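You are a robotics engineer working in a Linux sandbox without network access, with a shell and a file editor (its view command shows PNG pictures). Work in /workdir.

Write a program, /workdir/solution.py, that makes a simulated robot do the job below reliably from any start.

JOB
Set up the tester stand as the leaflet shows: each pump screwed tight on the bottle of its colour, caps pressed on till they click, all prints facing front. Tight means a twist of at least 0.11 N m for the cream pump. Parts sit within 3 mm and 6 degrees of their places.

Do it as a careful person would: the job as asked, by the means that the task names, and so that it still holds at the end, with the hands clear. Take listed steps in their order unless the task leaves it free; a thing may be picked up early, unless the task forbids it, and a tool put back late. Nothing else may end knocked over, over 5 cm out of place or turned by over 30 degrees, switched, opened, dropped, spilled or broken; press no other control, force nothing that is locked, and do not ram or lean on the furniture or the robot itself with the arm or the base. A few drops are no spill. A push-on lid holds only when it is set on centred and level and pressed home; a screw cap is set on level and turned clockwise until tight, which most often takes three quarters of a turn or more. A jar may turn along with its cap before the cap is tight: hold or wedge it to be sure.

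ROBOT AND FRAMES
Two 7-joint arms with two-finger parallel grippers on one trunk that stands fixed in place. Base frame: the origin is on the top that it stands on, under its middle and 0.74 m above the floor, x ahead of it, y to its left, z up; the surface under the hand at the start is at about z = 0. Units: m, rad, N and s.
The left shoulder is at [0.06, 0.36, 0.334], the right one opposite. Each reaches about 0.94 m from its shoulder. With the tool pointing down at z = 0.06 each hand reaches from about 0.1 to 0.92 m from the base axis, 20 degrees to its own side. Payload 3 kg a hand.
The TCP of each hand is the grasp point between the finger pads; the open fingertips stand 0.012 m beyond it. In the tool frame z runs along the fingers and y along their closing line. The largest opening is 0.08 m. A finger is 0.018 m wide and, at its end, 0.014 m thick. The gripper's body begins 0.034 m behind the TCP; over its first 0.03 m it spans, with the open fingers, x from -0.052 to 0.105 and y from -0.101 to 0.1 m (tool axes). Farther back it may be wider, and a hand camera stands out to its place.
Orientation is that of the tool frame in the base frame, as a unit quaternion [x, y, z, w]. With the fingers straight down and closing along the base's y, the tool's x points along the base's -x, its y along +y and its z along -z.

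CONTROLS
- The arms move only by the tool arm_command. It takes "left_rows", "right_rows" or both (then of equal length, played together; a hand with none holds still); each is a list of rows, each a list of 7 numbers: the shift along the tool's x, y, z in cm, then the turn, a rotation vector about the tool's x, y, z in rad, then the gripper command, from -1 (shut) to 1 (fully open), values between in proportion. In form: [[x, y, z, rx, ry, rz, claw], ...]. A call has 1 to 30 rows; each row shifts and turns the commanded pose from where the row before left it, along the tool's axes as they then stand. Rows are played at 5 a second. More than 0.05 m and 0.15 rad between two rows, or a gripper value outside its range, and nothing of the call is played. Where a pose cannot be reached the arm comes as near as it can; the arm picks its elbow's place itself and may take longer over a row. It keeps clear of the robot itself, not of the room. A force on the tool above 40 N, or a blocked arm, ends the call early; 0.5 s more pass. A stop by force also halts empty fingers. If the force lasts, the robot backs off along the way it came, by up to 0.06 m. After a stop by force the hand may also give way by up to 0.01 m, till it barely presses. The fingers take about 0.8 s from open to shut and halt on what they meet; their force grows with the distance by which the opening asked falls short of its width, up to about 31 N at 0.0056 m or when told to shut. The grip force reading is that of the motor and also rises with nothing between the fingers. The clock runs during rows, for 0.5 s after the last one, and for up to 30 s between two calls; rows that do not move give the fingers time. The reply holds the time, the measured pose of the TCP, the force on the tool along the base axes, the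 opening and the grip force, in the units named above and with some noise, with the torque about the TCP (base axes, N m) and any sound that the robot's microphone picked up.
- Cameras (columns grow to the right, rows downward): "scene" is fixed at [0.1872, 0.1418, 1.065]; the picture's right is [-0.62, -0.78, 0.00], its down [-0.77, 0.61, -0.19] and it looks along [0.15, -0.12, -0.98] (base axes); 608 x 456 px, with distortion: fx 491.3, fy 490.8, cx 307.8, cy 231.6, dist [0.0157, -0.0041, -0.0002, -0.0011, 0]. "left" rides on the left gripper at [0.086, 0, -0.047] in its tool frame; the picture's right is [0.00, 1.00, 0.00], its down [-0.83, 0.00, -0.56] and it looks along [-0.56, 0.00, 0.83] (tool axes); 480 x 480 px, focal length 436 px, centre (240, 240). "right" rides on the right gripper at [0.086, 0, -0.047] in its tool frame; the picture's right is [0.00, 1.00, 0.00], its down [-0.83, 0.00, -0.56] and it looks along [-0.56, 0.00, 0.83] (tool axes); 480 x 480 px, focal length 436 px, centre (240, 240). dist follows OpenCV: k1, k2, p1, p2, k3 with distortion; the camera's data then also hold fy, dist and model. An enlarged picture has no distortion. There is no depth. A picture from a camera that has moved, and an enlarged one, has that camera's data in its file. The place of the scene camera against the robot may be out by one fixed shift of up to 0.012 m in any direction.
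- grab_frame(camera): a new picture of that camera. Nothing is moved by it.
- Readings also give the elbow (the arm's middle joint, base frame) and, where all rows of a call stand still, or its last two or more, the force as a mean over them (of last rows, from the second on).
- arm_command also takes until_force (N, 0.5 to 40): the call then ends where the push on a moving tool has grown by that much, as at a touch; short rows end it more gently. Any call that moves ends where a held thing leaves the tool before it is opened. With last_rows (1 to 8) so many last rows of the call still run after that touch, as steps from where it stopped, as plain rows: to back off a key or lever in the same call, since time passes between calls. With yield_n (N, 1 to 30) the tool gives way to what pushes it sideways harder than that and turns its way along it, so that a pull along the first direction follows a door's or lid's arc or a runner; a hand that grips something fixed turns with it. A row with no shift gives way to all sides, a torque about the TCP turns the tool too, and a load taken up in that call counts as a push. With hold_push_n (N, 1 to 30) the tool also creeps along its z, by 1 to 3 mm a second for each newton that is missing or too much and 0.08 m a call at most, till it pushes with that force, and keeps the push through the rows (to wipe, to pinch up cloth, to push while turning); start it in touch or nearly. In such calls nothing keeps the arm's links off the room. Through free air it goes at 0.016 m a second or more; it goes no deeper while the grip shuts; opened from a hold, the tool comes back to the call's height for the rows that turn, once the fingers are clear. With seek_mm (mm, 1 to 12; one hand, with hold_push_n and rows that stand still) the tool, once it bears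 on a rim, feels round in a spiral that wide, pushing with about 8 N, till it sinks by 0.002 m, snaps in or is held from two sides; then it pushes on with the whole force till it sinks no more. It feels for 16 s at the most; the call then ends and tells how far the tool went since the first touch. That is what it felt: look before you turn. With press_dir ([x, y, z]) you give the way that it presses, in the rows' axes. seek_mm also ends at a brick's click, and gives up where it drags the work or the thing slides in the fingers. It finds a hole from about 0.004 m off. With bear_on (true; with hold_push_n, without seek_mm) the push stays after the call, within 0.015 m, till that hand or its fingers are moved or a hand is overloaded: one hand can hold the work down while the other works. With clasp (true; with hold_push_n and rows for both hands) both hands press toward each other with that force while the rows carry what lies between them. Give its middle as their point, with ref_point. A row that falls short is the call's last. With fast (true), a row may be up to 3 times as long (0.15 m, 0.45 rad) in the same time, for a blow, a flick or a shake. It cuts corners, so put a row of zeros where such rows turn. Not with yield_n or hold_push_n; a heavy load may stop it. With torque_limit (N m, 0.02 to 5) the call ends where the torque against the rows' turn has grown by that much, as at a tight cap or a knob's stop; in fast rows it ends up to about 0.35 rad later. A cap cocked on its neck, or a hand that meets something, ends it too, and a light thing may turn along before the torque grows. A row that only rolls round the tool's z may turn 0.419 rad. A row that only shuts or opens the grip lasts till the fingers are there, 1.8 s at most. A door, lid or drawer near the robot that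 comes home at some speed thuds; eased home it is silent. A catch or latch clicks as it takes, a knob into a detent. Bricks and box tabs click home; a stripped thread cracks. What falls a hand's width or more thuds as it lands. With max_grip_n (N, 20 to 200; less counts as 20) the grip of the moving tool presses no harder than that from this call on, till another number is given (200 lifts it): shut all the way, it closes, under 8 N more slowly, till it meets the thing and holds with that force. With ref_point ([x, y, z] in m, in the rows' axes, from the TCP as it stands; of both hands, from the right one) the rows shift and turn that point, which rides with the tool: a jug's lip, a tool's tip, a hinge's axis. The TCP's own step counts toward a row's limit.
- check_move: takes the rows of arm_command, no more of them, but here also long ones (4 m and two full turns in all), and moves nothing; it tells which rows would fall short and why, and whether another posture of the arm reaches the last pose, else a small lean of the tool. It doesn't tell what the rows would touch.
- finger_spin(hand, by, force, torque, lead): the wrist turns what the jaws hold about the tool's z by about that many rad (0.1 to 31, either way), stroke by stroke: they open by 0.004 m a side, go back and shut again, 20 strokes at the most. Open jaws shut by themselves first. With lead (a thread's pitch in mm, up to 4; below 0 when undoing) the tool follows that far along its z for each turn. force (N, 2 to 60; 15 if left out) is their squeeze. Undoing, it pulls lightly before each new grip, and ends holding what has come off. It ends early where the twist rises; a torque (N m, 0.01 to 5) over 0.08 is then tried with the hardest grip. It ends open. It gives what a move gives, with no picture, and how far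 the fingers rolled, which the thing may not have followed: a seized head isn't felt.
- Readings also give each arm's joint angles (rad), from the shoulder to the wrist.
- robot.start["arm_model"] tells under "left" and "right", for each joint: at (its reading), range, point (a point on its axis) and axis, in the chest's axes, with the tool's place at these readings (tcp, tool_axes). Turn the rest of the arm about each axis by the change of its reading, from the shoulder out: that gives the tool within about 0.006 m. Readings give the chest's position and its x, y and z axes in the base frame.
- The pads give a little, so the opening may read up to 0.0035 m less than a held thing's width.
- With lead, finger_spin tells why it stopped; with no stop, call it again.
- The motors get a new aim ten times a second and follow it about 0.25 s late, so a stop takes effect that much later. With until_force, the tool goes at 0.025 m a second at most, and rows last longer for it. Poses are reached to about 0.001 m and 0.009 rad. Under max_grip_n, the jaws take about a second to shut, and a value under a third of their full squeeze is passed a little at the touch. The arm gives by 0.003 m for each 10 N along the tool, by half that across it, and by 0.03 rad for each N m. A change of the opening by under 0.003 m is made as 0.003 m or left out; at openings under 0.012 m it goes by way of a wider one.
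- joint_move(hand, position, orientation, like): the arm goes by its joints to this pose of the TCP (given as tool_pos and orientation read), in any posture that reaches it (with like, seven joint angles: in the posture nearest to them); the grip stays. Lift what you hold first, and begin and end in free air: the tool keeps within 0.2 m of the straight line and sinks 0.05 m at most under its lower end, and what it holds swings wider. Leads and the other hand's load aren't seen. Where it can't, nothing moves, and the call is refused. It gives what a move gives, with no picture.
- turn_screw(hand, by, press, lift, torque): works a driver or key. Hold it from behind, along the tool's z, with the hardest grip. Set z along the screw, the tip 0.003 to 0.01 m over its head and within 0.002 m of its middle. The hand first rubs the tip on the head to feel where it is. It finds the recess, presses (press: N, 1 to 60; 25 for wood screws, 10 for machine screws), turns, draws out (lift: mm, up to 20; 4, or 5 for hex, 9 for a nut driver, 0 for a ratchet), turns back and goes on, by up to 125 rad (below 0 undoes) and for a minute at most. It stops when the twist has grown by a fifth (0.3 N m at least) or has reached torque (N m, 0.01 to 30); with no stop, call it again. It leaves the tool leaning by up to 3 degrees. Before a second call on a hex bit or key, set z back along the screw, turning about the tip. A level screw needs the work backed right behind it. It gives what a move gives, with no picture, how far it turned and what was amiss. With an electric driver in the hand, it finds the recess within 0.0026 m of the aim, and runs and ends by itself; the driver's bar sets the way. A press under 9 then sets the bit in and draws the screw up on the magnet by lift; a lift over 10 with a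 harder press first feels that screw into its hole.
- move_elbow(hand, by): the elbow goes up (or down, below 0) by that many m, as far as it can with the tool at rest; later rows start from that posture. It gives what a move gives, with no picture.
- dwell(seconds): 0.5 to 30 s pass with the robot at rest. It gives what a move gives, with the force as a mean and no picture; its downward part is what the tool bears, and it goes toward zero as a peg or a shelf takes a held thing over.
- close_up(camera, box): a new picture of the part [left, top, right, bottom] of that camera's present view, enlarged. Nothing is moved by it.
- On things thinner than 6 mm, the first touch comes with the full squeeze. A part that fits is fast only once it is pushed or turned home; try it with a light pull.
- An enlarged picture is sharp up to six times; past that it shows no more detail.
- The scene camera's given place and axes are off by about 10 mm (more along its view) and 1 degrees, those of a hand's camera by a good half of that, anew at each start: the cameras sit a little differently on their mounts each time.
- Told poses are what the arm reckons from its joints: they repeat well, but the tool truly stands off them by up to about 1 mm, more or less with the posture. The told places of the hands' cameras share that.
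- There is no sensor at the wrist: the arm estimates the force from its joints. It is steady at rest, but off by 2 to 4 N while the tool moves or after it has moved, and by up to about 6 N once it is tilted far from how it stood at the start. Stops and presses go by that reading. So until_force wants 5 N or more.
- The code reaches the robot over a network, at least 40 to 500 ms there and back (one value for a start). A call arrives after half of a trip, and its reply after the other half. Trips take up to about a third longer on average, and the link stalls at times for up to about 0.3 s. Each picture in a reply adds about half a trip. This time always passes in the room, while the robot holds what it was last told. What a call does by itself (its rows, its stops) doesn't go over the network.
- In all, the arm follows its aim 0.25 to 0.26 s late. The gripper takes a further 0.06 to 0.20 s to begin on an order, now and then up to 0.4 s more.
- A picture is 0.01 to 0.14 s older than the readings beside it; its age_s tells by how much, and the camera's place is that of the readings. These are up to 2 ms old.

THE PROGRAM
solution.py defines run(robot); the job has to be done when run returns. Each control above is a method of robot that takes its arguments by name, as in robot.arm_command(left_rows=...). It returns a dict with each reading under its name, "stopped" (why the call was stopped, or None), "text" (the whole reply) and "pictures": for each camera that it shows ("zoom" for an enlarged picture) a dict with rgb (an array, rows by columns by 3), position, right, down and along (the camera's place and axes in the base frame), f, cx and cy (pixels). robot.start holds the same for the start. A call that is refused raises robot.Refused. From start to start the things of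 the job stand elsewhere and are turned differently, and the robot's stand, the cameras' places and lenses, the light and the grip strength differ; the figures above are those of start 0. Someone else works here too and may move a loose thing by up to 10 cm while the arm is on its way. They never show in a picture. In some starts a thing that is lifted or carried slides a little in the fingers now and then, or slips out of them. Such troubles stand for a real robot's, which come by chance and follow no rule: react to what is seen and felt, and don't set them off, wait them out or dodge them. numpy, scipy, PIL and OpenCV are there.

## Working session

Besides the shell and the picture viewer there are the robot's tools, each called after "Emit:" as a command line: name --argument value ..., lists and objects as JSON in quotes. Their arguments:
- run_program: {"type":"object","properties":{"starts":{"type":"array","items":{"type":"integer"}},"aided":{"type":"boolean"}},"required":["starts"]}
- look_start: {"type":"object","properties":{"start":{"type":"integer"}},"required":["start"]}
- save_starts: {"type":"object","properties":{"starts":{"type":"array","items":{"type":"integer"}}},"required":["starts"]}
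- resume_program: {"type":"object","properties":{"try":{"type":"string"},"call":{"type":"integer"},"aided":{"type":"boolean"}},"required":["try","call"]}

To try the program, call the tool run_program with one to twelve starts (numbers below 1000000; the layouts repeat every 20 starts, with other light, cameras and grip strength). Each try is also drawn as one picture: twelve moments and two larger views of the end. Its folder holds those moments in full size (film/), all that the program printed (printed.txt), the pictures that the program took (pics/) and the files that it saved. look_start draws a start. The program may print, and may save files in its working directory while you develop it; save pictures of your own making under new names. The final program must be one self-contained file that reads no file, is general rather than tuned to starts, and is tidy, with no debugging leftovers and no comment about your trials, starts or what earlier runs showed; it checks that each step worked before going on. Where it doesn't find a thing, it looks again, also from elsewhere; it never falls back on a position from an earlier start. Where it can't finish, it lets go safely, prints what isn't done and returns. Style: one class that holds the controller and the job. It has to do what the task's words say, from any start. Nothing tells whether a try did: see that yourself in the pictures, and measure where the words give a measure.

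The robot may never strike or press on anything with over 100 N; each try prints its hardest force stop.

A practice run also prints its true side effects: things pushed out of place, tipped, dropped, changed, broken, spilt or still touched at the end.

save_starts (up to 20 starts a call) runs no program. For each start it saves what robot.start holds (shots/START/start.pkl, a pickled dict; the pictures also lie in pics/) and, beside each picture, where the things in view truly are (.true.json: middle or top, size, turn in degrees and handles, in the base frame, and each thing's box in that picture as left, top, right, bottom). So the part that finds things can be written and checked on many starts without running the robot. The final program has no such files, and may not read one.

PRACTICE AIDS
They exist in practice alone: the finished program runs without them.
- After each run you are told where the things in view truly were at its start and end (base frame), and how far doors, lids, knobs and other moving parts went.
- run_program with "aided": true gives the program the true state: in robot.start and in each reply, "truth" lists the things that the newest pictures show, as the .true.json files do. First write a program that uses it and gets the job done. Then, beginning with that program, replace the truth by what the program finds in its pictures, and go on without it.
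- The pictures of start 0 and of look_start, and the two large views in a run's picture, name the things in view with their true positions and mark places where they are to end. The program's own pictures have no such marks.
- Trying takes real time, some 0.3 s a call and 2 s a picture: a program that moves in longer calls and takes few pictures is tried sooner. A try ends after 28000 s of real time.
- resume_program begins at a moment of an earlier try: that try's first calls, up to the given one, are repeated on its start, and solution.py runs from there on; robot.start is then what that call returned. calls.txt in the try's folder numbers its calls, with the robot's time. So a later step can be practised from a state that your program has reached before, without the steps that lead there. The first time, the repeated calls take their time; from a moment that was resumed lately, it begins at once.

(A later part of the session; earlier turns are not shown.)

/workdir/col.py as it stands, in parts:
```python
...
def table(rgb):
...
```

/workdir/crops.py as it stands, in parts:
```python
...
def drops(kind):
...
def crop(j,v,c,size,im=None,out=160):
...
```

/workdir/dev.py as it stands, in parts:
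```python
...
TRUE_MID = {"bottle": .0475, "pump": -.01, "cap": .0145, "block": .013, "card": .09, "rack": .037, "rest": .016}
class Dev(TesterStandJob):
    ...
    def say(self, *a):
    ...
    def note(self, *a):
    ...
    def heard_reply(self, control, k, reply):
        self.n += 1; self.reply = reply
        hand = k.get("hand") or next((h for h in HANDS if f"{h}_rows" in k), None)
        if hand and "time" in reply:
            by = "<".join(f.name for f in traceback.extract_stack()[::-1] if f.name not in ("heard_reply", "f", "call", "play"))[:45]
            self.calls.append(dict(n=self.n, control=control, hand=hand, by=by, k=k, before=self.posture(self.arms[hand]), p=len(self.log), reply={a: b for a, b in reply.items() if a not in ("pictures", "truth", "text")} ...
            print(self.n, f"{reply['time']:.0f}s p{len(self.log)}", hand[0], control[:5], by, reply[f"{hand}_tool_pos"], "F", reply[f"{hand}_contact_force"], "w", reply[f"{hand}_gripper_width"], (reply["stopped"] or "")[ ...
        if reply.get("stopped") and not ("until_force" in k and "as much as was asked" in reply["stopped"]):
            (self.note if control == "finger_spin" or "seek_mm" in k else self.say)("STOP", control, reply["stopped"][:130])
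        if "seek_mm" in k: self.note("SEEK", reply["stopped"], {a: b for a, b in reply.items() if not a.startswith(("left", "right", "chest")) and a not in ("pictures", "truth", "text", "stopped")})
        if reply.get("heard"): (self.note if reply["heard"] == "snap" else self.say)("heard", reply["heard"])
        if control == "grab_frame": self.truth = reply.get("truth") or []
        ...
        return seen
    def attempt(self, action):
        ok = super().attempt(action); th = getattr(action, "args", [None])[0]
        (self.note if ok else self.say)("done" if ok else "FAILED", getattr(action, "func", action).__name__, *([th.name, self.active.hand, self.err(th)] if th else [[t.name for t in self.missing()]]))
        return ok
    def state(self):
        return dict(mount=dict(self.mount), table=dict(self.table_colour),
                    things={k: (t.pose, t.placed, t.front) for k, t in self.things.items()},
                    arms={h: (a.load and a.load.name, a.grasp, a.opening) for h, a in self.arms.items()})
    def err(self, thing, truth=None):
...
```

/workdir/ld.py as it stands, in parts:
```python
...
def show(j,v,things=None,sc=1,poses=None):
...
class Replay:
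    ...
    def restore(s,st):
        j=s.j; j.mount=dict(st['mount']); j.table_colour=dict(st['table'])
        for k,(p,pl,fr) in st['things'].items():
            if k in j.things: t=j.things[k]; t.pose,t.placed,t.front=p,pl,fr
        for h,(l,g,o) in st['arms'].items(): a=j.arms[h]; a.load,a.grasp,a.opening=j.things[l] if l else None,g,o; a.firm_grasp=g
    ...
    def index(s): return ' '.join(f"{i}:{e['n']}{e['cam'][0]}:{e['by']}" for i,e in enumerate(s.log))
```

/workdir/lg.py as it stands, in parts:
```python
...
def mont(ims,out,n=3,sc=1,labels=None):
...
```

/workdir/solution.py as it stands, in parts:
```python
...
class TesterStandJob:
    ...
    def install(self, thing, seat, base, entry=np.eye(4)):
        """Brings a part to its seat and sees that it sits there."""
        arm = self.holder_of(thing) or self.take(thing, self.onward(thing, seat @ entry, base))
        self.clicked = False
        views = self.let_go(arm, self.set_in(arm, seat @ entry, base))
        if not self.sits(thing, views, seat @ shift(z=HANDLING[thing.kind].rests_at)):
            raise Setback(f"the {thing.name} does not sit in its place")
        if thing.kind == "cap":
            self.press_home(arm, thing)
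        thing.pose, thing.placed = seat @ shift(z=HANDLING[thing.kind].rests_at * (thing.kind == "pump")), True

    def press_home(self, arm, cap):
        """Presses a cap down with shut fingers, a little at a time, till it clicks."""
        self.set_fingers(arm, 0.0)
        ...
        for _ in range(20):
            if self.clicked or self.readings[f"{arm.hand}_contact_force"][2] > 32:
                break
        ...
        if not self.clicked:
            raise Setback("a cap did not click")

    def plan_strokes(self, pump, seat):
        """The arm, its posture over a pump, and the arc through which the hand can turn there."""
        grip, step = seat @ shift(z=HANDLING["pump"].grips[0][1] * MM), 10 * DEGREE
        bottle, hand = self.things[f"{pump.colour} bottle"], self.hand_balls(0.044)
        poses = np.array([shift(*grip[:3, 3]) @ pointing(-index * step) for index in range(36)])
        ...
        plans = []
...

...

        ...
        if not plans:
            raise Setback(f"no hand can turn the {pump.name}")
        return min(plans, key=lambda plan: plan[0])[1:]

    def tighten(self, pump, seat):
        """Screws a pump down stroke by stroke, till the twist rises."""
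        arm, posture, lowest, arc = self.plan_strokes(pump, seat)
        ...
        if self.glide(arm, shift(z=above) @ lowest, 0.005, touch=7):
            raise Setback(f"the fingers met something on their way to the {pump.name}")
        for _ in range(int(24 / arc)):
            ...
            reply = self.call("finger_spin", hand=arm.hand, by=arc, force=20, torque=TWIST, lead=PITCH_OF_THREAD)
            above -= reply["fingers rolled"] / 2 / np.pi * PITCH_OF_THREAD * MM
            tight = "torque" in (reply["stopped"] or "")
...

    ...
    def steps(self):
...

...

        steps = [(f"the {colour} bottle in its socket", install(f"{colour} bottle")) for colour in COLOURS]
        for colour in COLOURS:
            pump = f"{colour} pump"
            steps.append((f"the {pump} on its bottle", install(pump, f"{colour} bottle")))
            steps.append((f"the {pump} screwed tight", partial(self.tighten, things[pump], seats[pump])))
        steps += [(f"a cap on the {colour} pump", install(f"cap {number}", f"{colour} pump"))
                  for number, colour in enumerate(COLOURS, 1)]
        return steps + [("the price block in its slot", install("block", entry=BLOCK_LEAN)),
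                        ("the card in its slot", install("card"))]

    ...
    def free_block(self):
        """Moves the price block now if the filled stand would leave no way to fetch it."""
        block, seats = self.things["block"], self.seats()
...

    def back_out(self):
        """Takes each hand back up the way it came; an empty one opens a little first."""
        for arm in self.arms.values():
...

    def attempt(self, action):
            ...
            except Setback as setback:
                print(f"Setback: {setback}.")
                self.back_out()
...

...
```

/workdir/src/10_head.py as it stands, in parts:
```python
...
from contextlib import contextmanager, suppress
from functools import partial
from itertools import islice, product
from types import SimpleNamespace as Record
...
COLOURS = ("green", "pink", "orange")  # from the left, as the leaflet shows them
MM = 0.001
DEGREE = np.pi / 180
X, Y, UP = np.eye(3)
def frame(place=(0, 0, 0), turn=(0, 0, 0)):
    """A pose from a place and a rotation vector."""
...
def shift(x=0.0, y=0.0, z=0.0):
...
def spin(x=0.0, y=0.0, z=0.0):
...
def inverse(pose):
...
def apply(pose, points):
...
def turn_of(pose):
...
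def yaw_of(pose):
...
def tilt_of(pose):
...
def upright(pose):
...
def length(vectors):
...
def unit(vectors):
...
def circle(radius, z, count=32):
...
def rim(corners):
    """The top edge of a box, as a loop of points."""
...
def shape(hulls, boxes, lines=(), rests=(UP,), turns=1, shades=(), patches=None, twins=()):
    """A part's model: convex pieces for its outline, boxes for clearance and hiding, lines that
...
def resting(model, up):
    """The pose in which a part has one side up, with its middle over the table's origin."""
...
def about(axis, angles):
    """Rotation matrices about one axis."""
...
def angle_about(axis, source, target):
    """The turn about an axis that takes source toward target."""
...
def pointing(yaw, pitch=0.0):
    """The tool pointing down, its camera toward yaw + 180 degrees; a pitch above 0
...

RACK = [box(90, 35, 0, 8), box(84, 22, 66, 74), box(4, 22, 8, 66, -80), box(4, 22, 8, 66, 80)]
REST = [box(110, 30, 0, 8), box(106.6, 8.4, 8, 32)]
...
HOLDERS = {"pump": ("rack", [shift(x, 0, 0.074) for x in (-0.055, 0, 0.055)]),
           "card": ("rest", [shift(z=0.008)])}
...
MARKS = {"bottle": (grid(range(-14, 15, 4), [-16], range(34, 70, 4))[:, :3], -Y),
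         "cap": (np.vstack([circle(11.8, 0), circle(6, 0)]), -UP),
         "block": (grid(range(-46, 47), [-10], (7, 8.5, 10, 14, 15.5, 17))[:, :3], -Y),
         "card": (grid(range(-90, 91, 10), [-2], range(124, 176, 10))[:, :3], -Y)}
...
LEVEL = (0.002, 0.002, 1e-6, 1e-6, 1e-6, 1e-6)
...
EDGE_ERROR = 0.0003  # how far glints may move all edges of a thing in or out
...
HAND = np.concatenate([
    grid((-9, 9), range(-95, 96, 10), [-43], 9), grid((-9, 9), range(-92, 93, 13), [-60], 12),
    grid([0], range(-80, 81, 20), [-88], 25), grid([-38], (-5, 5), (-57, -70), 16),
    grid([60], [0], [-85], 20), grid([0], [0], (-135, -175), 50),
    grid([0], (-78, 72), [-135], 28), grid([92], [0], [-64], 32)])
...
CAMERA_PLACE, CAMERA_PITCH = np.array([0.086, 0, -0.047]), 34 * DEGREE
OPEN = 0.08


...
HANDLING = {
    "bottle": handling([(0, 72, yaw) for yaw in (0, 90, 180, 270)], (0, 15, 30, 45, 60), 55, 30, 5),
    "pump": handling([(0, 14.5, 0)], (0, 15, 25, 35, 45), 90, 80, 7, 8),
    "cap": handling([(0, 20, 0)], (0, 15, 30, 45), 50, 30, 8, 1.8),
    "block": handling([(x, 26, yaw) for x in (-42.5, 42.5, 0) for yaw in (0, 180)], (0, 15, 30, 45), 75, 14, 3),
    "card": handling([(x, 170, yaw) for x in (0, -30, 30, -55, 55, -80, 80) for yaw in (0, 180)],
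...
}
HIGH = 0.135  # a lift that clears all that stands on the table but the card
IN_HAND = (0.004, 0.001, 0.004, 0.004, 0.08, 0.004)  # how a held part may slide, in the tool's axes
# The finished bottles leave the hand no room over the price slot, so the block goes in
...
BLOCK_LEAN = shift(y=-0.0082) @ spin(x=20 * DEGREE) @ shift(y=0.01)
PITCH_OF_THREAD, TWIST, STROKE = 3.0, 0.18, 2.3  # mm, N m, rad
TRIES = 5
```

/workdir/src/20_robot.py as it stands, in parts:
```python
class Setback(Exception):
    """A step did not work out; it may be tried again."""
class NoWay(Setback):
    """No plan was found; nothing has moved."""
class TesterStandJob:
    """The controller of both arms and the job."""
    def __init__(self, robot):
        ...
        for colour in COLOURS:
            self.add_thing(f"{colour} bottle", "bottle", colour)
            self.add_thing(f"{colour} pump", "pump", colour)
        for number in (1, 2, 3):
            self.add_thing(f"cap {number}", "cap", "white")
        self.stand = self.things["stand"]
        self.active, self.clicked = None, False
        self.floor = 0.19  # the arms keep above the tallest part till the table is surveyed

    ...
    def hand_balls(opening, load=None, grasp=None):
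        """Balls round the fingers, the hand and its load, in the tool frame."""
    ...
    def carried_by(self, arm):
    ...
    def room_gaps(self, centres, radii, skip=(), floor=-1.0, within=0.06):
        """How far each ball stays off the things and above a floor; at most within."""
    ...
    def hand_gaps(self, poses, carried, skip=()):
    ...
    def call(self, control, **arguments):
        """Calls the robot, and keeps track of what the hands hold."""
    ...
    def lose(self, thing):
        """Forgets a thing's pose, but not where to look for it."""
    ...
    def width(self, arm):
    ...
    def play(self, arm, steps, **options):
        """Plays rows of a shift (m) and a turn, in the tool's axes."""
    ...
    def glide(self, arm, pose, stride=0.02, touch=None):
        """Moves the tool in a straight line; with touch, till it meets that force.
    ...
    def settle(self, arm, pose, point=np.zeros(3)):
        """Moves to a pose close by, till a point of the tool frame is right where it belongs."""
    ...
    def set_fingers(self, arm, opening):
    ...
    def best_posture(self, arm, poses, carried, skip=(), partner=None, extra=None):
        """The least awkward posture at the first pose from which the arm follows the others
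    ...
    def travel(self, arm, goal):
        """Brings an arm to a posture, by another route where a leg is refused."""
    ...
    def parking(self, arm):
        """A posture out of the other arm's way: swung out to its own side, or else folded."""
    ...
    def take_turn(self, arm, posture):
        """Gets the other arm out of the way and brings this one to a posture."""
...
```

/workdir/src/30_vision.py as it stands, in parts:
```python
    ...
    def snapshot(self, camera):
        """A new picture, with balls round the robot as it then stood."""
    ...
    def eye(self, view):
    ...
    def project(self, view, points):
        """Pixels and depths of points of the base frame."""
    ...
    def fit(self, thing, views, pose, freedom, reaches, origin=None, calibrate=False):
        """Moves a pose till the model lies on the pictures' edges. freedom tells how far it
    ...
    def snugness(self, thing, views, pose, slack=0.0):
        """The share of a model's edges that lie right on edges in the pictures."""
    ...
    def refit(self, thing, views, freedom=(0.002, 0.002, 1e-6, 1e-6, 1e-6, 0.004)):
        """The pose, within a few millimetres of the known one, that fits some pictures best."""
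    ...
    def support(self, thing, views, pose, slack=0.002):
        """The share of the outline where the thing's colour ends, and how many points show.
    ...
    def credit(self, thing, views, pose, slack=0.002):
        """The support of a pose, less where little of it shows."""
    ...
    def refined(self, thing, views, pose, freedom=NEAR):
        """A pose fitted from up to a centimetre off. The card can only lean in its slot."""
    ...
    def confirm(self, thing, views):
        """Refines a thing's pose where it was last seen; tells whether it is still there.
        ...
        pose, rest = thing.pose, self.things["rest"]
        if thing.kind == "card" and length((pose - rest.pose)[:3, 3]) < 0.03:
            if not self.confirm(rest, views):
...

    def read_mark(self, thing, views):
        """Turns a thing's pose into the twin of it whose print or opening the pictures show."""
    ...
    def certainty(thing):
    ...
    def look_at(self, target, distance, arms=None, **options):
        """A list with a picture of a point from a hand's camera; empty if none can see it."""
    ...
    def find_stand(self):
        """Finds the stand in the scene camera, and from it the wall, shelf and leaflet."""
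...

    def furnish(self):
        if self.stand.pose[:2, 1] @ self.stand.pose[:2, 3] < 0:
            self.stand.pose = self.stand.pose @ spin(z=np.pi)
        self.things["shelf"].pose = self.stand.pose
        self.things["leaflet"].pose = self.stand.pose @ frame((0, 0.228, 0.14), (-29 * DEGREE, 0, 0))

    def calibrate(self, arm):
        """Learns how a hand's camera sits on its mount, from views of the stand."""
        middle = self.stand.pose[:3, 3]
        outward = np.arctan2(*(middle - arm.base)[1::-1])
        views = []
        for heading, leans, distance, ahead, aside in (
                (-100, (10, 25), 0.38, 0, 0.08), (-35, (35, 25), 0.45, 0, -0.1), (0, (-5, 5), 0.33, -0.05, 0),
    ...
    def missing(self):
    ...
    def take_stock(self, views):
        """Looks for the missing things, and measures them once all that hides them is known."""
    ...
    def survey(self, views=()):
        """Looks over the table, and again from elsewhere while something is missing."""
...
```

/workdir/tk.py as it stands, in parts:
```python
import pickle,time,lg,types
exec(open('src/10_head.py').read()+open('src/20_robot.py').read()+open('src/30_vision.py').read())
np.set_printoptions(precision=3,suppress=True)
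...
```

```bash
cd /workdir; cat > src/40_job.py <<'E'

    # Finding a thing again

    def middle(self, thing):
        return apply(thing.pose, thing.shape.middle[None])[0]

    def gone(self, thing, views):
        """Whether the pictures show a thing's place without it; if it is there, its pose is refined."""
        return self.support(thing, views, thing.pose)[1] > 15 and not self.confirm(thing, views)

    def search(self, thing, views=()):
        """Finds a thing that has moved, and whatever moved with it: near its last place, or anywhere."""
        self.lose(thing)
        views, self.floor = list(views), TALLEST if thing.kind == "card" else HIGH - 0.015
        try:
            for leans in () if thing.last_seen is None else ((0, 15), (30, 40), (45, 55)):
                views += self.look_at(thing.last_seen, 0.38, leans=leans)
                if leans[0]:
                    for other in self.things.values():
                        if other.colour and not other.stage and other.pose is not None and self.gone(other, views):
                            self.lose(other)
                    self.take_stock(views)
                    if not self.missing():
                        return
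            self.survey()
        finally:
            self.floor = 0.0
        if thing.pose is None:
            raise Setback(f"the {thing.name} was not found")

    def inspect(self, thing):
        """Looks at a thing's faces till it is clear which of them bears its mark."""
        if thing.pose is None:
            self.search(thing)
        for sides in ((0, 180), (0, -30, 30), (150, 180, 210), (-45, 45), (135, 225)):
            if self.certainty(thing) > 0.8:
                return
            points, normal = MARKS[thing.kind]
            x, y, z = thing.pose[:3, :3] @ normal
            angles = ({"leans": (0, 20)} if abs(z) > 0.7 else
                      {"leans": (50, 35), "headings": np.arctan2(-y, -x) + np.array(sides) * DEGREE})
            views = self.look_at(apply(thing.pose, points).mean(0), 0.2 + thing.shape.size / 2, thing=thing, **angles)
            if self.gone(thing, views):
                self.search(thing, views)
            else:
                self.read_mark(thing, views)

    # Choosing grasps

    @staticmethod
    def grip_width(thing, grasp):
        return np.ptp(thing.shape.boxes[0], axis=0)[abs(grasp[:3, 1]).argmax()]

    @staticmethod
    def across(thing):
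        """The level axis of a fallen part along which the fingers can close on it."""
        extent = np.ptp(thing.shape.boxes[0], axis=0)
        return next(axis for axis in (Y, X, UP) if abs(thing.pose[2, :3] @ axis) < 0.72 and extent @ axis < 0.05)

    def grasps(self, thing, goal):
        """Sets of tool poses in a part's frame, with their lean, that take it as it lies and
        can set it down with the side goal up."""
        kind = HANDLING[thing.kind]
        if upright(thing.pose):
            for lean in kind.pitches:
                yield lean, [shift(x * MM, 0, height * MM + tip_depth(lean * DEGREE) - tip_depth(0))
                             @ pointing(yaw * DEGREE, pitch * DEGREE)
                             for (x, height, yaw), pitch in product(kind.grips, {lean, -lean})]
            return
        across, up, (low, high) = self.across(thing), thing.pose[2, :3], thing.shape.boxes[0]
        up = unit(up - across * (up @ across))
        swing = angle_about(across, up, goal)
        if abs(goal @ across) > 0.5 or abs(swing) > 2.2:
            return
        for lean in (45, 35, 55, 25) if abs(swing) > 0.8 else (0, 20, -20):
            back = about(across, np.copysign(1, swing) * lean * DEGREE) @ up
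            point = (low + high) / 2
            for side in {tuple(np.round(up)), tuple(np.round(goal))}:
                half = np.abs(side) @ (high - low) / 2
                lowest = tip_depth(np.arccos(np.clip(back @ side, 0, 1))) + 0.0025 - kind.rests_at * (side[2] > 0)
                point = point + np.multiply(side, max(half - tip_depth(0), lowest - half))
            yield abs(lean), [frame(point, turn_of(np.column_stack([np.cross(back, line), line, -back])))
                              for line in (across, -across)]

    def access(self, arm, thing, pose, grasp, spare, skip=(), skews=(0,), slanted=False):
        """The best way for an arm to bring a grasp down on a thing in this pose, with the
        fingers so much wider than it; None if there is none. It comes straight down, or
        slanted along the fingers. With skews, closing the fingers may turn the thing."""
        kind, other = HANDLING[thing.kind], self.other(arm)
        opening = self.grip_width(thing, grasp) + 2 * spare if len(skews) == 1 else OPEN
        hand, loaded = self.hand_balls(opening), self.hand_balls(opening, thing, grasp)
        spins = thing.shape.round and abs(pose[2, 2]) > 0.98
        pivot, ways = shift(0 if spins else grasp[0, 3]), []
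        bottom = apply(pose, thing.shape.corners)[:, 2].min()
        for tier, top in enumerate((max(HIGH - bottom, kind.clear + 0.03), HIGH + 0.035 - bottom, kind.clear)):
            for yaw, slant in product(range(0, 360, 15) if spins else skews, {False, slanted}):
                turn = pivot @ spin(z=yaw * DEGREE) @ inverse(pivot)
                tool = pose @ turn @ grasp
                rise = tool[:3, 2] / min(tool[2, 2], -0.5) if slant else UP
                line = np.array([shift(*rise * z) @ tool for z in np.linspace(top, 0, 17)])
                gap = self.hand_gaps(line, hand, [thing, *skip]).min()
                if min(gap, self.hand_gaps(line[-1:], HAND).min()) < 0.001:
                    continue
                if slanted and self.room_gaps(apply(line, loaded[len(hand):, :3]), loaded[len(hand):, 3],
                                              [thing]).min() < -0.002:
                    continue
                found = self.best_posture(arm, line[::4], loaded, [thing],
                                          None if other.load else self.parking(other))
                if found:
                    cost = found[0] + 250 * max(0.012 - gap, 0) + tier / 2 + slant + abs(yaw) / 15 * (not spins)
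                    ways.append(Record(cost=cost, posture=found[1], spot=pose, turn=turn, rise=rise, top=top,
                                       opening=opening))
            if ways:
                return min(ways, key=lambda way: way.cost)
        return None

    def way_in(self, thing, seat, base, arm, grasp):
        return self.access(arm, thing, seat, grasp, HANDLING[thing.kind].spare, [] if base is self.stand else [base])

    def plan(self, thing, onward, goal=UP, skews=(0,)):
        """The arm, the grasp and the way down to a thing, or None. onward gives the way to its
        next place for an arm and a grasp; there it will have the side goal up."""
        plans, held_by = [], []
        if thing.kind in HOLDERS and upright(thing.pose):
            held_by = [self.things[HOLDERS[thing.kind][0]]]
        for lean, grasps in self.grasps(thing, goal):
            for arm, grasp in product(self.arms.values(), grasps):
                take = (self.access(arm, thing, thing.pose, grasp, 0.011, held_by, skews, not held_by)
                        or self.access(arm, thing, thing.pose, grasp, 0.004, held_by, skews, not held_by))
                give = take and onward(arm, grasp)
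                if give:
                    cost = take.cost + give.cost + abs(grasp[0, 3]) / 0.04 + 0.6 * (arm is not self.active)
                    plans.append((cost + lean / 12 * upright(thing.pose), arm, grasp, take))
            if plans and min(plan[0] for plan in plans) < 5 + lean / 8:
                break
        return min(plans, key=lambda plan: plan[0])[1:] if plans else None

    # Taking and setting down

    def take(self, thing, arm, grasp, way):
        """Picks a thing up, after looking at it from above and from close by."""
        self.take_turn(arm, way.posture)
        self.set_fingers(arm, way.opening)
        views = []
        near = apply(thing.pose, thing.shape.corners)[:, 2].max() - (thing.pose @ grasp)[2, 3] + 0.025
        for height in (way.top, min(near, way.top)):
            if views:
                self.glide(arm, shift(*way.rise * height) @ thing.pose @ way.turn @ grasp)
            views.append(self.snapshot(arm.hand))
            if self.gone(thing, views[-1:]) or self.gone(thing, views):
                self.lose(thing)
                raise Setback(f"the {thing.name} is no longer where it was seen")
        self.settle(arm, shift(*way.rise * height) @ thing.pose @ way.turn @ grasp)
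        arm.origin, way.spot, self.clicked = way, thing.pose, False
        self.grip(arm, thing, thing.pose @ way.turn, grasp)
        self.lift(arm, way)

    def grip(self, arm, thing, pose, grasp):
        """Goes down round a thing and closes the fingers on it."""
        if self.glide(arm, pose @ grasp, 0.005, touch=7):
            self.lose(thing)
            raise Setback(f"the fingers met something on their way to the {thing.name}")
        self.settle(arm, pose @ grasp)
        for _ in range(2):
            self.set_fingers(arm, 0.0)
            if -0.0037 < self.width(arm) - self.grip_width(thing, grasp) < 0.002:
                break
        else:
            self.lose(thing)
            raise Setback(f"the fingers did not close on the {thing.name}")
        off = inverse(self.tool(arm)) @ pose @ grasp
        arm.load, arm.grasp = thing, grasp @ shift(-off[0, 3], 0, -off[2, 3])
        arm.held_width, arm.firm_grasp = self.width(arm), arm.grasp

    def lift(self, arm, way):
        """Lifts the held part, a little aside if something hangs close over it."""
        start = self.tool(arm)
        load = self.carried_by(arm)[len(self.hand_balls(OPEN)):]
        line = np.array([shift(*way.rise * z) @ start for z in np.linspace(0.03, way.top, 12)])
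        asides = [np.eye(4)] + [shift(*point) for point in circle(5, 0, 12)]
        spared = [thing for thing in self.things.values() if thing.kind != "shelf"]
        gaps = [self.room_gaps(apply(aside @ line, load[:, :3]), load[:, 3], spared, within=0.002).min()
                for aside in asides]
        aside = asides[np.argmax(gaps)]
        self.glide(arm, aside @ line[0], 0.008)
        self.glide(arm, aside @ line[-1])

    def side_view(self, arm):
        """A list with the other hand's picture of the held part; empty if it cannot see it."""
        other, thing = self.other(arm), arm.load
        if self.active is other:
            return [self.snapshot(other.hand)]
        angles = np.array((0, 20, -20, 40, -40) if thing.kind == "card" else (35, -35, 55, -55)) * DEGREE
        across = np.arctan2(*self.tool(arm)[1::-1, 1])
        return self.look_at(thing.pose[:3, 3], 0.22 + thing.shape.size / 2, [other], leans=(65, 50), thing=thing,
                            headings=across + np.append(angles, angles + np.pi))

    def measure_slide(self, arm, views):
        """Finds how the held part lies in the fingers; a small slide is likelier than a large one."""
        thing, tool, fits = arm.load, self.tool(arm), []
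        reaches = (-0.003, -0.002, 0, 0) if thing.kind == "card" else (0.005, 0.003, -0.002, -0.001, 0, 0)
        for aside, down, turn in product((0, -0.005, 0.005), (0, 0.005), np.array((0, -0.008, 0.008)) / thing.shape.size):
            pose = shift(z=-down) @ tool @ frame(aside * X, turn * Y) @ inverse(arm.firm_grasp)
            pose = self.fit(thing, views, pose, IN_HAND, reaches, tool)
            slide = inverse(tool) @ pose @ arm.firm_grasp
            merit = np.mean([self.merit(thing, [view], pose) for view in views])
            fits.append((merit - length(slide[:3, 3]) / 0.07 - length(turn_of(slide)) / 2, pose))
        score, pose = max(fits, key=lambda fit: fit[0])
        if score < 0.25:
            raise Setback(f"the {thing.name} cannot be made out in the fingers")
        arm.grasp = arm.firm_grasp = inverse(pose) @ tool

    def measure_load(self, arm, base):
        """Measures the held part, and tells where this arm's camera sees the thing under it.
        That camera shows a slide but hardly its extent, and the card only edge-on: then the
        other hand looks from the side."""
        thing, tool, views = arm.load, self.tool(arm), [self.snapshot(arm.hand)]
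        seen, firm = self.refit(base, views), tool @ inverse(arm.firm_grasp)
        pose = self.fit(thing, views, firm, LEVEL, (0.004, 0.002, -0.002, -0.0015, -0.001, 0, 0))
        slide = (pose - firm)[:3, 3] @ tool[:3, :3]
        if (thing.kind != "card" and length(slide * [1, 0.5, 1]) < 0.0016
                and self.snugness(thing, views, pose, 0.0005) > 0.5):
            arm.grasp = inverse(pose) @ tool
        else:
            for view in self.side_view(arm):
                view.error = inverse(self.eye(view)) @ seen @ inverse(self.refit(base, [view])) @ self.eye(view)
                views.append(view)
            self.measure_slide(arm, views)
        thing.pose = self.tool(arm) @ inverse(arm.grasp)
        return seen

    def hover(self, arm, seat, base):
        """Brings the held part down to just over its seat, measuring on the way. Gives the
        way taken and the seat as this arm has to aim at it."""
        thing = arm.load
        for _ in range(4):
            way, planned = self.way_in(thing, seat, base, arm, arm.grasp), arm.grasp
            if not way:
                raise NoWay(f"the {thing.name} cannot be set in as it lies in the fingers")
            self.take_turn(arm, way.posture)
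            target = seat @ way.turn
            for height in (way.top, HANDLING[thing.kind].hover):
                self.glide(arm, shift(z=height) @ target @ arm.grasp, 0.012)
                seen = self.measure_load(arm, base) @ inverse(base.pose) @ seat
                target = shift(*(seen - seat)[:3, 3]) @ seat @ way.turn
                slide = inverse(planned) @ arm.grasp
                if length(slide[:3, 3]) > 0.004 or length(turn_of(slide)) > 0.05:
                    self.rise(arm, way.top - height)
                    break
            else:
                self.settle(arm, shift(z=height) @ target @ arm.grasp, inverse(arm.grasp)[:3, 3])
                return way, target
        raise Setback(f"the {thing.name} keeps sliding in the fingers")

    def set_in(self, arm, seat, base):
        """Lowers the held part till it rests in its seat; it feels its way if it meets a rim."""
        thing, rests_at = arm.load, HANDLING[arm.load.kind].rests_at
        way, target = self.hover(arm, seat, base)
        self.glide(arm, shift(z=rests_at - 0.002 if rests_at else 0) @ target @ arm.grasp, 0.002, touch=8)
        if thing.pose[2, 3] - seat[2, 3] - rests_at > 0.002:
            self.play(arm, [np.zeros(6)] * 3, hold_push_n=8, seek_mm=4, press_dir=(-self.tool(arm)[2, :3]).tolist())
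        short = thing.pose[2, 3] - seat[2, 3] - rests_at
        if short > 0.0025:
            raise Setback(f"the {thing.name} stopped {short / MM:.0f} mm short of its seat")
        return way

    def let_go(self, arm, way):
        """Opens the fingers and rises; gives pictures of the part from close by and from above."""
        arm.load, views = None, []
        self.set_fingers(arm, way.opening)
        self.play(arm, [np.zeros(6)] * 2)
        for height in (0.04, way.top - 0.04):
            self.glide(arm, shift(*way.rise * height) @ self.tool(arm))
            views.append(self.snapshot(arm.hand))
        return views

    def set_down(self, arm, way):
        """Sets the held part on a spot, where it has to be looked for afresh."""
        thing, tool = arm.load, way.spot @ way.turn @ arm.grasp
        self.take_turn(arm, way.posture)
        self.glide(arm, shift(*way.rise * (0.02 if thing.kind not in HOLDERS else way.top)) @ tool)
        self.glide(arm, shift(z=-0.002) @ tool, 0.003, touch=6)
        self.let_go(arm, way)
        self.lose(thing)

    # Moving a part that cannot go straight to its seat

    @contextmanager
    def imagining(self, poses):
        """Lets the planner see things, given by name, in other poses."""
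        before = {name: self.things[name].pose for name in poses}
        try:
            for name, pose in poses.items():
                self.things[name].pose = pose
            yield
        finally:
            for name, pose in before.items():
                self.things[name].pose = pose

    def free_spots(self, thing, rest):
        """Frames on the table before the stand with room for a thing that lies so, the roomiest first."""
        yaws = (0,) if thing.shape.round and abs(rest[2, 2]) > 0.98 else range(0, 360, 45)
        spots = np.array([self.stand.pose @ frame((x, y, 0), yaw * DEGREE * UP) for x, y, yaw in product(
            np.arange(-0.45, 0.46, 0.075), np.arange(-0.24, 0.1, 0.06), yaws)])
        room = self.room_gaps(apply(spots @ rest, thing.shape.corners), 0.0, [thing], within=0.1).min(1)
        for base in (np.zeros(3), *(arm.base for arm in self.arms.values())):
            room = np.minimum(room, length(spots[:, :3, 3] - base) - 0.2)
        order = np.argsort(0.03 * length(spots[:, :3, 3] - self.stand.pose[:3, 3]) - room)
        return spots[order[room[order] > 0.03]][:10 * len(yaws)]

    def quarter_turns(self, thing):
        """The sides of a fallen part to turn upward next. A cap may be let go short of that, and tip."""
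        if upright(thing.pose):
            return []
        up = np.round(thing.pose[2, :3])
        side = np.cross(self.across(thing), up)
        sides = [UP] if abs(side[2]) > 0.5 else [side, -side]
        if thing.kind == "cap":
            sides += [unit(side + 0.36 * up) for side in sides]
        return [] if thing.kind == "pump" else sides

    def plan_move(self, thing, goal, onward, later):
        """A plan to set a thing down with the side goal up, on a spot from which it can go on
        once the things in later stand as given there; with the way down to that spot."""
        rest = resting(thing.shape, goal)
        spots = self.free_spots(thing, rest)

        @cache
        def leads_on(index):
            with self.imagining({**later, thing.name: spots[index] @ resting(thing.shape, np.round(goal))}):
                return bool(any(self.plan(thing, lambda *_: Record(cost=0), side) for side in self.quarter_turns(thing))
                            or self.plan(thing, onward))

        def way_down(arm, grasp):
            ways = ((index, self.access(arm, thing, spot @ rest, grasp, 0.008)) for index, spot in enumerate(spots))
            return next((way for index, way in ways if way and leads_on(index)), None)

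        skews = (0, -30, 30, -50, 50) if thing.kind == "block" and upright(thing.pose) else (0,)
        plan = self.plan(thing, way_down, goal, skews)
        return plan and (*plan, way_down(*plan[:2]))

    def relocate(self, thing, onward, later):
        """Turns a thing toward upright, or else moves it to a better spot."""
        same = UP if upright(thing.pose) else unit(thing.pose[2, :3])
        for goal in () if thing.kind in HOLDERS and upright(thing.pose) else (*self.quarter_turns(thing), same):
            plan = self.plan_move(thing, goal, onward, later)
            if plan:
                arm, grasp, way, way_down = plan
                self.take(thing, arm, grasp, way)
                return self.set_down(arm, way_down)
        raise NoWay(f"no arm can take the {thing.name} to its place")

    def fetch(self, thing, onward):
        """Picks a thing up so that it can go to its seat; gives the arm that holds it."""
        for _ in range(5):
            self.inspect(thing)
            plan = self.certainty(thing) > 0.2 and self.plan(thing, onward)
            if plan:
                self.take(thing, *plan)
                return plan[0]
            self.relocate(thing, onward, {})
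        raise Setback(f"the {thing.name} does not come to lie as it is needed")
E
cat > src/50_steps.py <<'E'

    # The steps of the leaflet

    @staticmethod
    def first_rest(thing):
        """Where a part comes to rest in its seat, before it is screwed or pressed home."""
        return thing.seat @ shift(z=HANDLING[thing.kind].rests_at)

    @staticmethod
    def in_place(thing):
        off = inverse(thing.seat) @ thing.pose
        return (length(off[:2, 3]) < 0.004 and -0.003 < off[2, 3] < HANDLING[thing.kind].rests_at + 0.003
                and tilt_of(off) < 1.8 * DEGREE and (thing.shape.round or abs(yaw_of(off)) < 5 * DEGREE))

    def check_seat(self, thing, views, seat):
        """Sees that a part that was let go stands upright where it should."""
        thing.pose = seat
        if thing.kind == "card":
            seen = self.refit(self.stand, views) @ inverse(self.stand.pose)
            pose = self.refined(thing, views, seen @ seat)
        else:
            seen, pose = np.eye(4), self.refit(thing, views, (0.002, 0.002, 1e-6, 1e-6, 1e-6, 0.03))
        thing.pose = inverse(seen) @ pose
        if self.snugness(thing, views, pose, EDGE_ERROR) < 0.62 or self.credit(thing, views, pose) < 0.3:
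            self.lose(thing)
        if thing.pose is None or not self.in_place(thing):
            thing.stage = 0
            raise Setback(f"the {thing.name} does not sit in its place")
        thing.pose = seat

    def install(self, thing, base, entry=np.eye(4)):
        """Brings a part to its seat on a base, which it enters in the pose entry."""
        arm = next((arm for arm in self.arms.values() if arm.load is thing), None)
        if not arm:
            self.inspect(thing)
            if self.in_place(thing):
                return
            arm = self.fetch(thing, partial(self.way_in, thing, thing.seat @ entry, base))
        views = self.let_go(arm, self.set_in(arm, thing.seat @ entry, base))
        self.check_seat(thing, views, self.first_rest(thing))

    def plan_press(self, cap):
        """The arm, the tool's pose and the way that put the shut fingers' lowest edge on a cap."""
        for lean in (0, 15, 30, 45):
            plans = []
            for arm, pitch in product(self.arms.values(), {lean, -lean}):
                touch = (shift(z=cap.shape.boxes[0, 1, 2]) @ pointing(0, pitch * DEGREE)
                         @ shift(-0.007 * np.sign(pitch), 0, -tip_depth(0)))
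                way = self.access(arm, cap, cap.pose, touch, -self.grip_width(cap, touch) / 2)
                if way:
                    plans.append((way.cost + 1.5 * (arm is not self.active), arm, cap.pose @ way.turn @ touch, way))
            if plans:
                return min(plans, key=lambda plan: plan[0])[1:]
        raise NoWay("no hand can press the cap")

    def press_home(self, cap):
        """Presses a cap down with shut fingers, a little at a time, till it clicks."""
        if not self.clicked:
            arm, touch, way = self.plan_press(cap)
            self.take_turn(arm, way.posture)
            self.set_fingers(arm, 0.0)
            self.glide(arm, shift(z=0.015) @ touch)
            self.settle(arm, shift(z=0.015) @ touch)
            self.glide(arm, shift(z=0.002) @ touch, 0.005, touch=8)
            for _ in range(22):
                if self.clicked or self.readings[f"{arm.hand}_contact_force"][2] > 35:
                    break
                self.play(arm, [np.append(-0.001 * touch[2, :3], np.zeros(3))])
            self.glide(arm, shift(z=way.top) @ touch)
        if not self.clicked:
            self.lose(cap)
            raise Setback("a cap did not click")
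        cap.pose = cap.seat

    def plan_strokes(self, pump):
        """The arm, its posture over a pump, and the arc through which the hand can turn there."""
        grip, step = pump.seat @ shift(z=HANDLING["pump"].grips[0][1] * MM), 10 * DEGREE
        bottle, hand = self.things[f"{pump.colour} bottle"], self.hand_balls(ROUND_COLLAR)
        poses = np.array([shift(*grip[:3, 3]) @ pointing(-index * step) for index in range(36)])
        gaps = np.min([self.hand_gaps(shift(z=z) @ poses, hand, [pump, bottle]).min(1)
                       for z in (0, 0.03, 0.06)], 0)
        plans = []
        for arm, first in product(self.arms.values(), range(0, 36, 2)):
            free = np.cumprod(np.roll(gaps, -first) > 0.004).sum()
            arc, sense = min(STROKE, (free - 2) * step), -np.sign(arm.base[1])

            def lack(postures):
                end = postures[:, 6] + sense * arc
                return 20 * np.maximum(np.maximum(arm.limits[6, 0] - end, end - arm.limits[6, 1]) + 0.45, 0)

            line = [shift(z=z) @ poses[first] for z in (0.08, 0.04, 0)]
            found = arc > 0.3 and self.best_posture(arm, line, hand, [], self.parking(self.other(arm)), lack)
            if found:
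                plans.append((found[0] + 8 / arc + 0.6 * (arm is not self.active), arm, found[1], line[-1], arc))
        if not plans:
            raise NoWay(f"no hand can turn the {pump.name}")
        return min(plans, key=lambda plan: plan[0])[1:]

    def tighten(self, pump):
        """Screws a pump down stroke by stroke, till the twist rises."""
        arm, posture, lowest, arc = self.plan_strokes(pump)
        self.take_turn(arm, posture)
        self.set_fingers(arm, ROUND_COLLAR)
        lowest[:2, 3] = self.refit(pump, [self.snapshot(arm.hand)])[:2, 3]
        above, lead = pump.pose[2, 3] - pump.seat[2, 3], PITCH_OF_THREAD * MM / (2 * np.pi)
        if self.glide(arm, shift(z=above) @ lowest, 0.005, touch=7):
            self.lose(pump)
            raise Setback(f"the fingers met something on their way to the {pump.name}")
        for _ in range(int(24 / arc)):
            self.settle(arm, shift(z=max(above, arc * lead)) @ lowest)
            reply = self.call("finger_spin", hand=arm.hand, by=arc, force=20, torque=TWIST, lead=PITCH_OF_THREAD)
            above = max(above - reply["fingers rolled"] * lead, 0)
            pump.pose = pump.seat @ shift(z=above)
            tight = "torque" in (reply["stopped"] or "")
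            self.set_fingers(arm, ROUND_COLLAR)
            if tight:
                break
            back = turn_of(inverse(self.tool(arm)) @ lowest)[2]
            self.play(arm, [np.array([0, 0, 0, 0, 0, back / 7])] * 7)
        self.check_seat(pump, self.let_go(arm, Record(opening=ROUND_COLLAR, top=0.08, rise=UP)), pump.seat)
        if not tight:
            raise Setback(f"the {pump.name} does not come tight")

    def prepare(self, stand):
        """Finds the stand, calibrates the hands' cameras on it and surveys the table."""
        self.find_stand()
        arms = sorted(self.arms.values(), key=lambda arm: -length(arm.base - stand.pose[:3, 3]))
        self.survey([view for arm in arms for view in self.calibrate(arm)])
        self.floor = 0.0

    def free_block(self, stand):
        """Moves the price block now if the filled stand would leave no way to fetch it."""
        block = self.things["block"]
        onward = partial(self.way_in, block, block.seat @ BLOCK_LEAN, stand)
        later = {name: thing.seat for name, thing in self.things.items() if thing.kind in ("bottle", "pump", "cap")}
        for _ in range(4):
            self.inspect(block)
            with self.imagining(later):
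                if self.certainty(block) > 0.2 and upright(block.pose) and self.plan(block, onward):
                    return
            try:
                self.relocate(block, onward, later)
            except NoWay:
                return

    def review(self, stand):
        """Looks at the finished stand from the front; a part that is not right is done again."""
        views = self.look_at(stand.pose[:3, 3] + 0.08 * UP, 0.4, leans=(55, 45), thing=stand,
                             headings=yaw_of(stand.pose) + np.array((90, 70, 110, 50, 130)) * DEGREE)
        for thing in self.things.values():
            if thing.kind in MARKS:
                if self.gone(thing, views):
                    self.lose(thing)
                    continue
                thing.pose = thing.seat
                self.read_mark(thing, views)
                thing.stage *= self.in_place(thing)

    def steps(self):
        """The leaflet's steps: what each achieves, for which thing, the stage that the thing
        has then reached, and how."""
        things = self.things

        def step(aim, name, stage, action, *details):
            return Record(aim=aim, thing=things[name], stage=stage, tries=0,
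                          action=partial(action, things[name], *details))

        steps = [step("a survey of the table", "stand", 1, self.prepare),
                 step("a clear way to the price block", "stand", 2, self.free_block)]
        steps += [step(f"the {colour} bottle in its socket", f"{colour} bottle", 1, self.install, self.stand)
                  for colour in COLOURS]
        for colour in COLOURS:
            pump = f"{colour} pump"
            steps += [step(f"the {pump} on its bottle", pump, 1, self.install, things[f"{colour} bottle"]),
                      step(f"the {pump} screwed tight", pump, 2, self.tighten)]
        for number, colour in enumerate(COLOURS, 1):
            steps += [step(f"a cap on the {colour} pump", f"cap {number}", 1, self.install, things[f"{colour} pump"]),
                      step(f"the {colour} pump's cap pressed home", f"cap {number}", 2, self.press_home)]
        return steps + [step("the price block in its slot", "block", 1, self.install, self.stand, BLOCK_LEAN),
                        step("the card in its slot", "card", 1, self.install, self.stand),
                        step("a last look at the stand", "stand", 3, self.review)]

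    # Keeping going

    def back_out(self):
        """Takes each hand back up the way it came; an empty one opens a little first."""
        for arm in self.arms.values():
            if arm.above is not None and length((arm.above - self.tool(arm))[:3, 3]) > 0.01:
                if not arm.load:
                    self.set_fingers(arm, max(arm.opening, self.width(arm) + 0.008))
                self.glide(arm, arm.above, 0.012)

    def put_back(self, keep=None):
        """Returns what the hands hold to where it was taken, but for the thing to keep."""
        for arm in self.arms.values():
            if arm.load and arm.load is not keep:
                self.set_down(arm, arm.origin)

    def attempt(self, step):
        """Tries a step once. A part that has failed to go in is taken afresh every other time."""
        step.tries += 1
        try:
            self.put_back(step.thing if step.tries % 2 == 0 else None)
            step.action()
            step.thing.stage = step.stage
        except (Setback, self.robot.Refused) as setback:
            print(f"Setback: {setback}.")
            with suppress(Setback, self.robot.Refused):
                self.back_out()

    def withdraw(self):
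        """Frees the hands and takes them away from the work."""
        with suppress(Setback, self.robot.Refused):
            self.put_back()
        for arm in self.arms.values():
            with suppress(Setback, self.robot.Refused):
                if arm.load:
                    self.glide(arm, shift(z=-self.tool(arm)[2, 3]) @ self.tool(arm), 0.005, touch=6)
                    self.let_go(arm, Record(opening=self.width(arm) + 0.016, top=HIGH, rise=UP))
                if self.stand.stage:
                    self.travel(arm, self.parking(arm))

    def work(self):
        """Does the job, and tells what is left undone."""
        steps = self.steps()
        while (undone := [step for step in steps if step.thing.stage < step.stage]) and undone[0].tries < TRIES:
            self.attempt(undone[0])
        self.withdraw()
        return [step.aim for step in undone]
E
cat > src/90_run.py <<'E'


def run(robot):
    undone = TesterStandJob(robot).work()
    print(f"Not done: {'; '.join(undone)}." if undone else "The tester stand is set up.")
E
python - <<'E'
def sub(path, old, new, count=1):
    s=open(path).read(); assert s.count(old)>=1, (path, old[:60]); open(path,'w').write(s.replace(old,new,count))
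H='src/10_head.py'; R='src/20_robot.py'; V='src/30_vision.py'
sub(H,'from functools import partial\nfrom itertools import islice, product','from functools import cache, partial\nfrom itertools import product')
sub(H,'''RACK = [''','''def tip_depth(lean):
    """How far a fingertip's lowest edge lies under the TCP when the hand leans."""
    return 0.012 * np.cos(lean) + 0.009 * np.sin(lean)


RACK = [''')
sub(H,'OPEN = 0.08\n','OPEN, ROUND_COLLAR = 0.08, 0.044  # openings of the fingers\n')
sub(H,'HIGH = 0.135  # a lift that clears all that stands on the table but the card\n','HIGH, TALLEST = 0.135, 0.19  # heights that clear all on the table but the card, and the card too\n')
sub(H,'TRIES = 5','TRIES = 8')
sub(R,'self.floor = 0.19  # the arms keep above the tallest part till the table is surveyed','self.floor = TALLEST  # the arms keep above it while it is not known where things stand')
sub(V,'''        if thing.kind == "card" and length(''','''        if thing.kind == "card" and rest.pose is not None and length(''')
sub(V,'''    def furnish(self):
''','''    def furnish(self):
        """Tells from the stand's pose where the furniture is and where each part belongs."""
''')
sub(V,'''(-29 * DEGREE, 0, 0))
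''','''(-29 * DEGREE, 0, 0))
        seats = {"block": (0, -54, 12), "card": (0, 60, 12)}
        for number, (colour, x) in enumerate(zip(COLOURS, (-85, 0, 85)), 1):
            seats.update({f"{colour} bottle": (x, 0, 12), f"{colour} pump": (x, 0, 94), f"cap {number}": (x, 0, 111)})
        for name, place in seats.items():
            self.things[name].seat = self.stand.pose @ shift(*np.array(place) * MM)
''')
sub(V,'''        views = []
        for heading, leans, distance''','''        views, self.mount[arm.hand] = [], np.eye(4)
        for heading, leans, distance''')
D='dev.py'
s=open(D).read()
a=s.index('    def attempt('); b=s.index('    def state(')
s=s[:a]+'''    def attempt(self, step):
        super().attempt(step); th = step.thing
        if th.stage >= step.stage: self.note("done", step.aim, self.active and self.active.hand, self.err(th), [t.name for t in self.missing()] or "")
    def locate(self, thing, views):
        ok = super().locate(thing, views)
        if thing.last_seen is not None: self.note("   locate", thing.name, ok and (f"up {thing.pose[2, :3].round(2)} merit {self.merit(thing, views, thing.pose):.2f}", self.err(thing)))
        return ok
    def take(self, thing, arm, grasp, way):
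        self.note("   take", thing.name, arm.hand, "up", thing.pose[2, :3].round(2), "grasp", (grasp[:3, 3] / MM).round(), grasp[:3, 2].round(2), f"cost {way.cost:.1f} top {way.top:.3f} votes", thing.votes.round(1))
        super().take(thing, arm, grasp, way)
    def set_down(self, arm, way):
        self.say("   set_down", arm.load.name, way.spot[:3, 3], way.spot[2, :3].round(2)); super().set_down(arm, way)
'''+s[b:]
s=s.replace('(t.pose, t.placed, t.front)','(t.pose, t.stage, None if t.votes is None else t.votes.copy(), t.last_seen)')
open(D,'w').write(s)
sub('ld.py','''        for k,(p,pl,fr) in st['things'].items():
            if k in j.things: t=j.things[k]; t.pose,t.placed,t.front=p,pl,fr''','''        for k,(p,pl,fr,*ls) in st['things'].items():
            if k in j.things: t=j.things[k]; t.pose,t.stage,t.last_seen=p,int(pl),(ls or [None])[0]; t.votes=fr.copy() if isinstance(fr,np.ndarray) else np.array([fr or 0.,0,-10,-10][:len(t.shape.twins)])
        if j.stand.pose is not None: j.furnish()''')
E
./build.sh; wc -l solution.py; awk 'length>120' solution.py | wc -l
```

```text
1840 solution.py
1
```

```bash
cd /workdir; python - <<'E'
def sub(path, old, new, count=1):
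    s=open(path).read(); assert s.count(old)>=1, (path, old[:60]); open(path,'w').write(s.replace(old,new,count))
sub('src/40_job.py','''            self.lose(thing)
            raise Setback(f"the fingers met something''','''            self.lose(thing)
            arm.shunned.append(way.posture)
            raise Setback(f"the fingers met something''')
sub('src/40_job.py','arm.shunned.append(way.posture)','arm.shunned.append(arm.origin.posture)')
E
cat > t20.py <<'E'
# locate on dropped things
from crops import *
ims=[];lab=[]
for kind in sys.argv[1:]:
  for run,R,name,c,tilt,yaw,idx in drops(kind):
    idx=list(idx); j=R.j; th=j.things[name]
    V=[R.view(i) for i in idx]; th.last_seen=c; t0=time.time()
    ok=j.locate(th,V[:2]); dt=time.time()-t0
    if not ok: print(run[9:],name,tilt,'NOT FOUND',idx); continue
    m=j.merit(th,V[:2],th.pose); j.confirm(th,V[:2]); j.read_mark(th,V[:2]); c2=j.certainty(th)
    j.confirm(th,V); j.read_mark(th,V[2:])
    e=(th.pose@shift(z=TRUE_MID[th.kind]))[:3,3]-c
    bad=length(e)>.003 or abs(tilt_of(th.pose)/DEGREE-tilt)>5
    if bad or tilt>20 or j.certainty(th)<.8: print(run[9:],name,tilt,f'z{c[2]}',th.pose[2,:3].round(2),(e/MM).round(1),f'merit {m:.2f} cert {c2:.1f}',th.votes.round(1),f'{dt:.1f}s','BAD'*int(bad))
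    if tilt>20:
        for v in (V[0],V[-1]):
            im=show(j,v,[th]); u=j.project(v,apply(th.pose,MARKS[th.kind][0] if th.kind in MARKS else np.zeros((1,3))).mean(0))[0]; cv2.circle(im,tuple(map(int,u)),2,(0,255,0),-1)
            ims.append(crop(j,v,c,th.shape.size*1.5 if kind!='pump' else .13,im,130)); lab.append(run[9:])
lg.mont(ims,'pics/a.png',10,1,lab)
E
python t20.py cap pump bottle block card
```

```text
20 cap 3 90 z0.014 [1. 0. 0.] [ 0.6 -0.1 -0.5] merit 0.80 cert 0.6 [ 0.3 -0.6] 0.2s 
22 cap 1 90 z0.014 [ 1. -0.  0.] [-0.6 -0.9 -0.5] merit 0.90 cert 0.0 [0.8 0. ] 0.2s 
22 cap 2 90 z0.014 [1. 0. 0.] [-0.1 -0.7 -0.5] merit 0.74 cert 0.1 [ 0.8 -0.3] 0.9s 
27 cap 1 90 z0.014 [1. 0. 0.] [ 0.3 -0.3 -0.5] merit 0.68 cert 0.6 [ 0.6 -1. ] 0.7s 
27 cap 3 90 z0.014 [-1. -0.  0.] [-0.1 -0.6 -0.5] merit 0.74 cert 0.1 [ 0.1 -1. ] 1.0s 
37 cap 1 90 z0.014 [ 1.  0. -0.] [ 0.3 -0.1 -0.5] merit 0.72 cert 1.0 [1. 0.] 0.8s 
37 cap 2 90 z0.014 [ 1. -0.  0.] [-0.6  0.5 -0.5] merit 0.74 cert 1.0 [ 1. -1.] 1.1s 
22 green pump 90 z0.014 [ 1.  0. -0.] [-0.8 -0.3  0. ] merit 0.88 cert 10.0 [0.] 0.5s 
22 orange pump 107 z0.021 [ 0.96  0.   -0.28] [-0.6 -0.3  0.1] merit 0.86 cert 10.0 [0.] 0.8s 
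23 pink pump 90 z0.014 [ 1. -0.  0.] [ 0.1 -0.3 -0. ] merit 0.83 cert 10.0 [0.] 0.5s 
23 orange pump 90 z0.014 [ 0.96 -0.   -0.28] [159.1 269.7   7.1] merit 0.81 cert 10.0 [0.] 0.5s BAD
20 green bottle 90 z0.022 [-1.  0. -0.] [ 0.3  0.9 -0. ] merit 0.92 cert 0.9 [ 1.  -0.9] 0.6s 
22 pink bottle 0 z0.048 [-0.  0.  1.] [ 0.5 -0.8 -0.5] merit 0.86 cert 0.7 [ 0.  -0.7] 0.6s 
22 orange bottle 90 z0.022 [-1. -0.  0.] [-0.2 -0.2  0. ] merit 0.82 cert 1.0 [ 1. -1.] 0.5s 
23 green bottle 90 z0.022 [ 1.  0. -0.] [-0.4  0.5 -0. ] merit 0.92 cert 0.0 [1. 0.] 0.5s 
23 orange bottle 90 z0.022 [-1.  0. -0.] [ 0.4  0.6 -0. ] merit 0.90 cert 0.0 [ 1. -1.] 0.5s 
27 orange bottle 90 z0.016 [-0.  1. -0.] [-0.4  0.1 -0. ] merit 0.88 cert 2.0 [ 0. -3.] 0.6s 
32 green bottle 90 z0.022 [-1.  0. -0.] [-0.  -0.1 -0. ] merit 0.85 cert 1.0 [1. 0.] 0.6s 
32 pink bottle 90 z0.016 [0. 1. 0.] [ 1.2  0.5 -0. ] merit 0.81 cert 2.0 [ 0. -4.] 0.6s 
34 green bottle 90 z0.016 [-0. -1. -0.] [ 0.4  0.2 -0. ] merit 0.92 cert 2.0 [3. 0.] 0.6s 
37 green bottle 90 z0.016 [-0. -1. -0.] [-0.1  0.4 -0. ] merit 0.87 cert 2.0 [4. 0.] 0.6s 
23 block 90 z0.01 [-0. -1. -0.] [0.8 0.4 0. ] merit 0.89 cert 2.0 [ 2.  0. -2.  0.] 0.5s 
37 block 90 z0.01 [-0. -1.  0.] [-0.6  0.6 -0. ] merit 0.94 cert 2.0 [ 4.  0. -4.  0.] 0.5s 
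```

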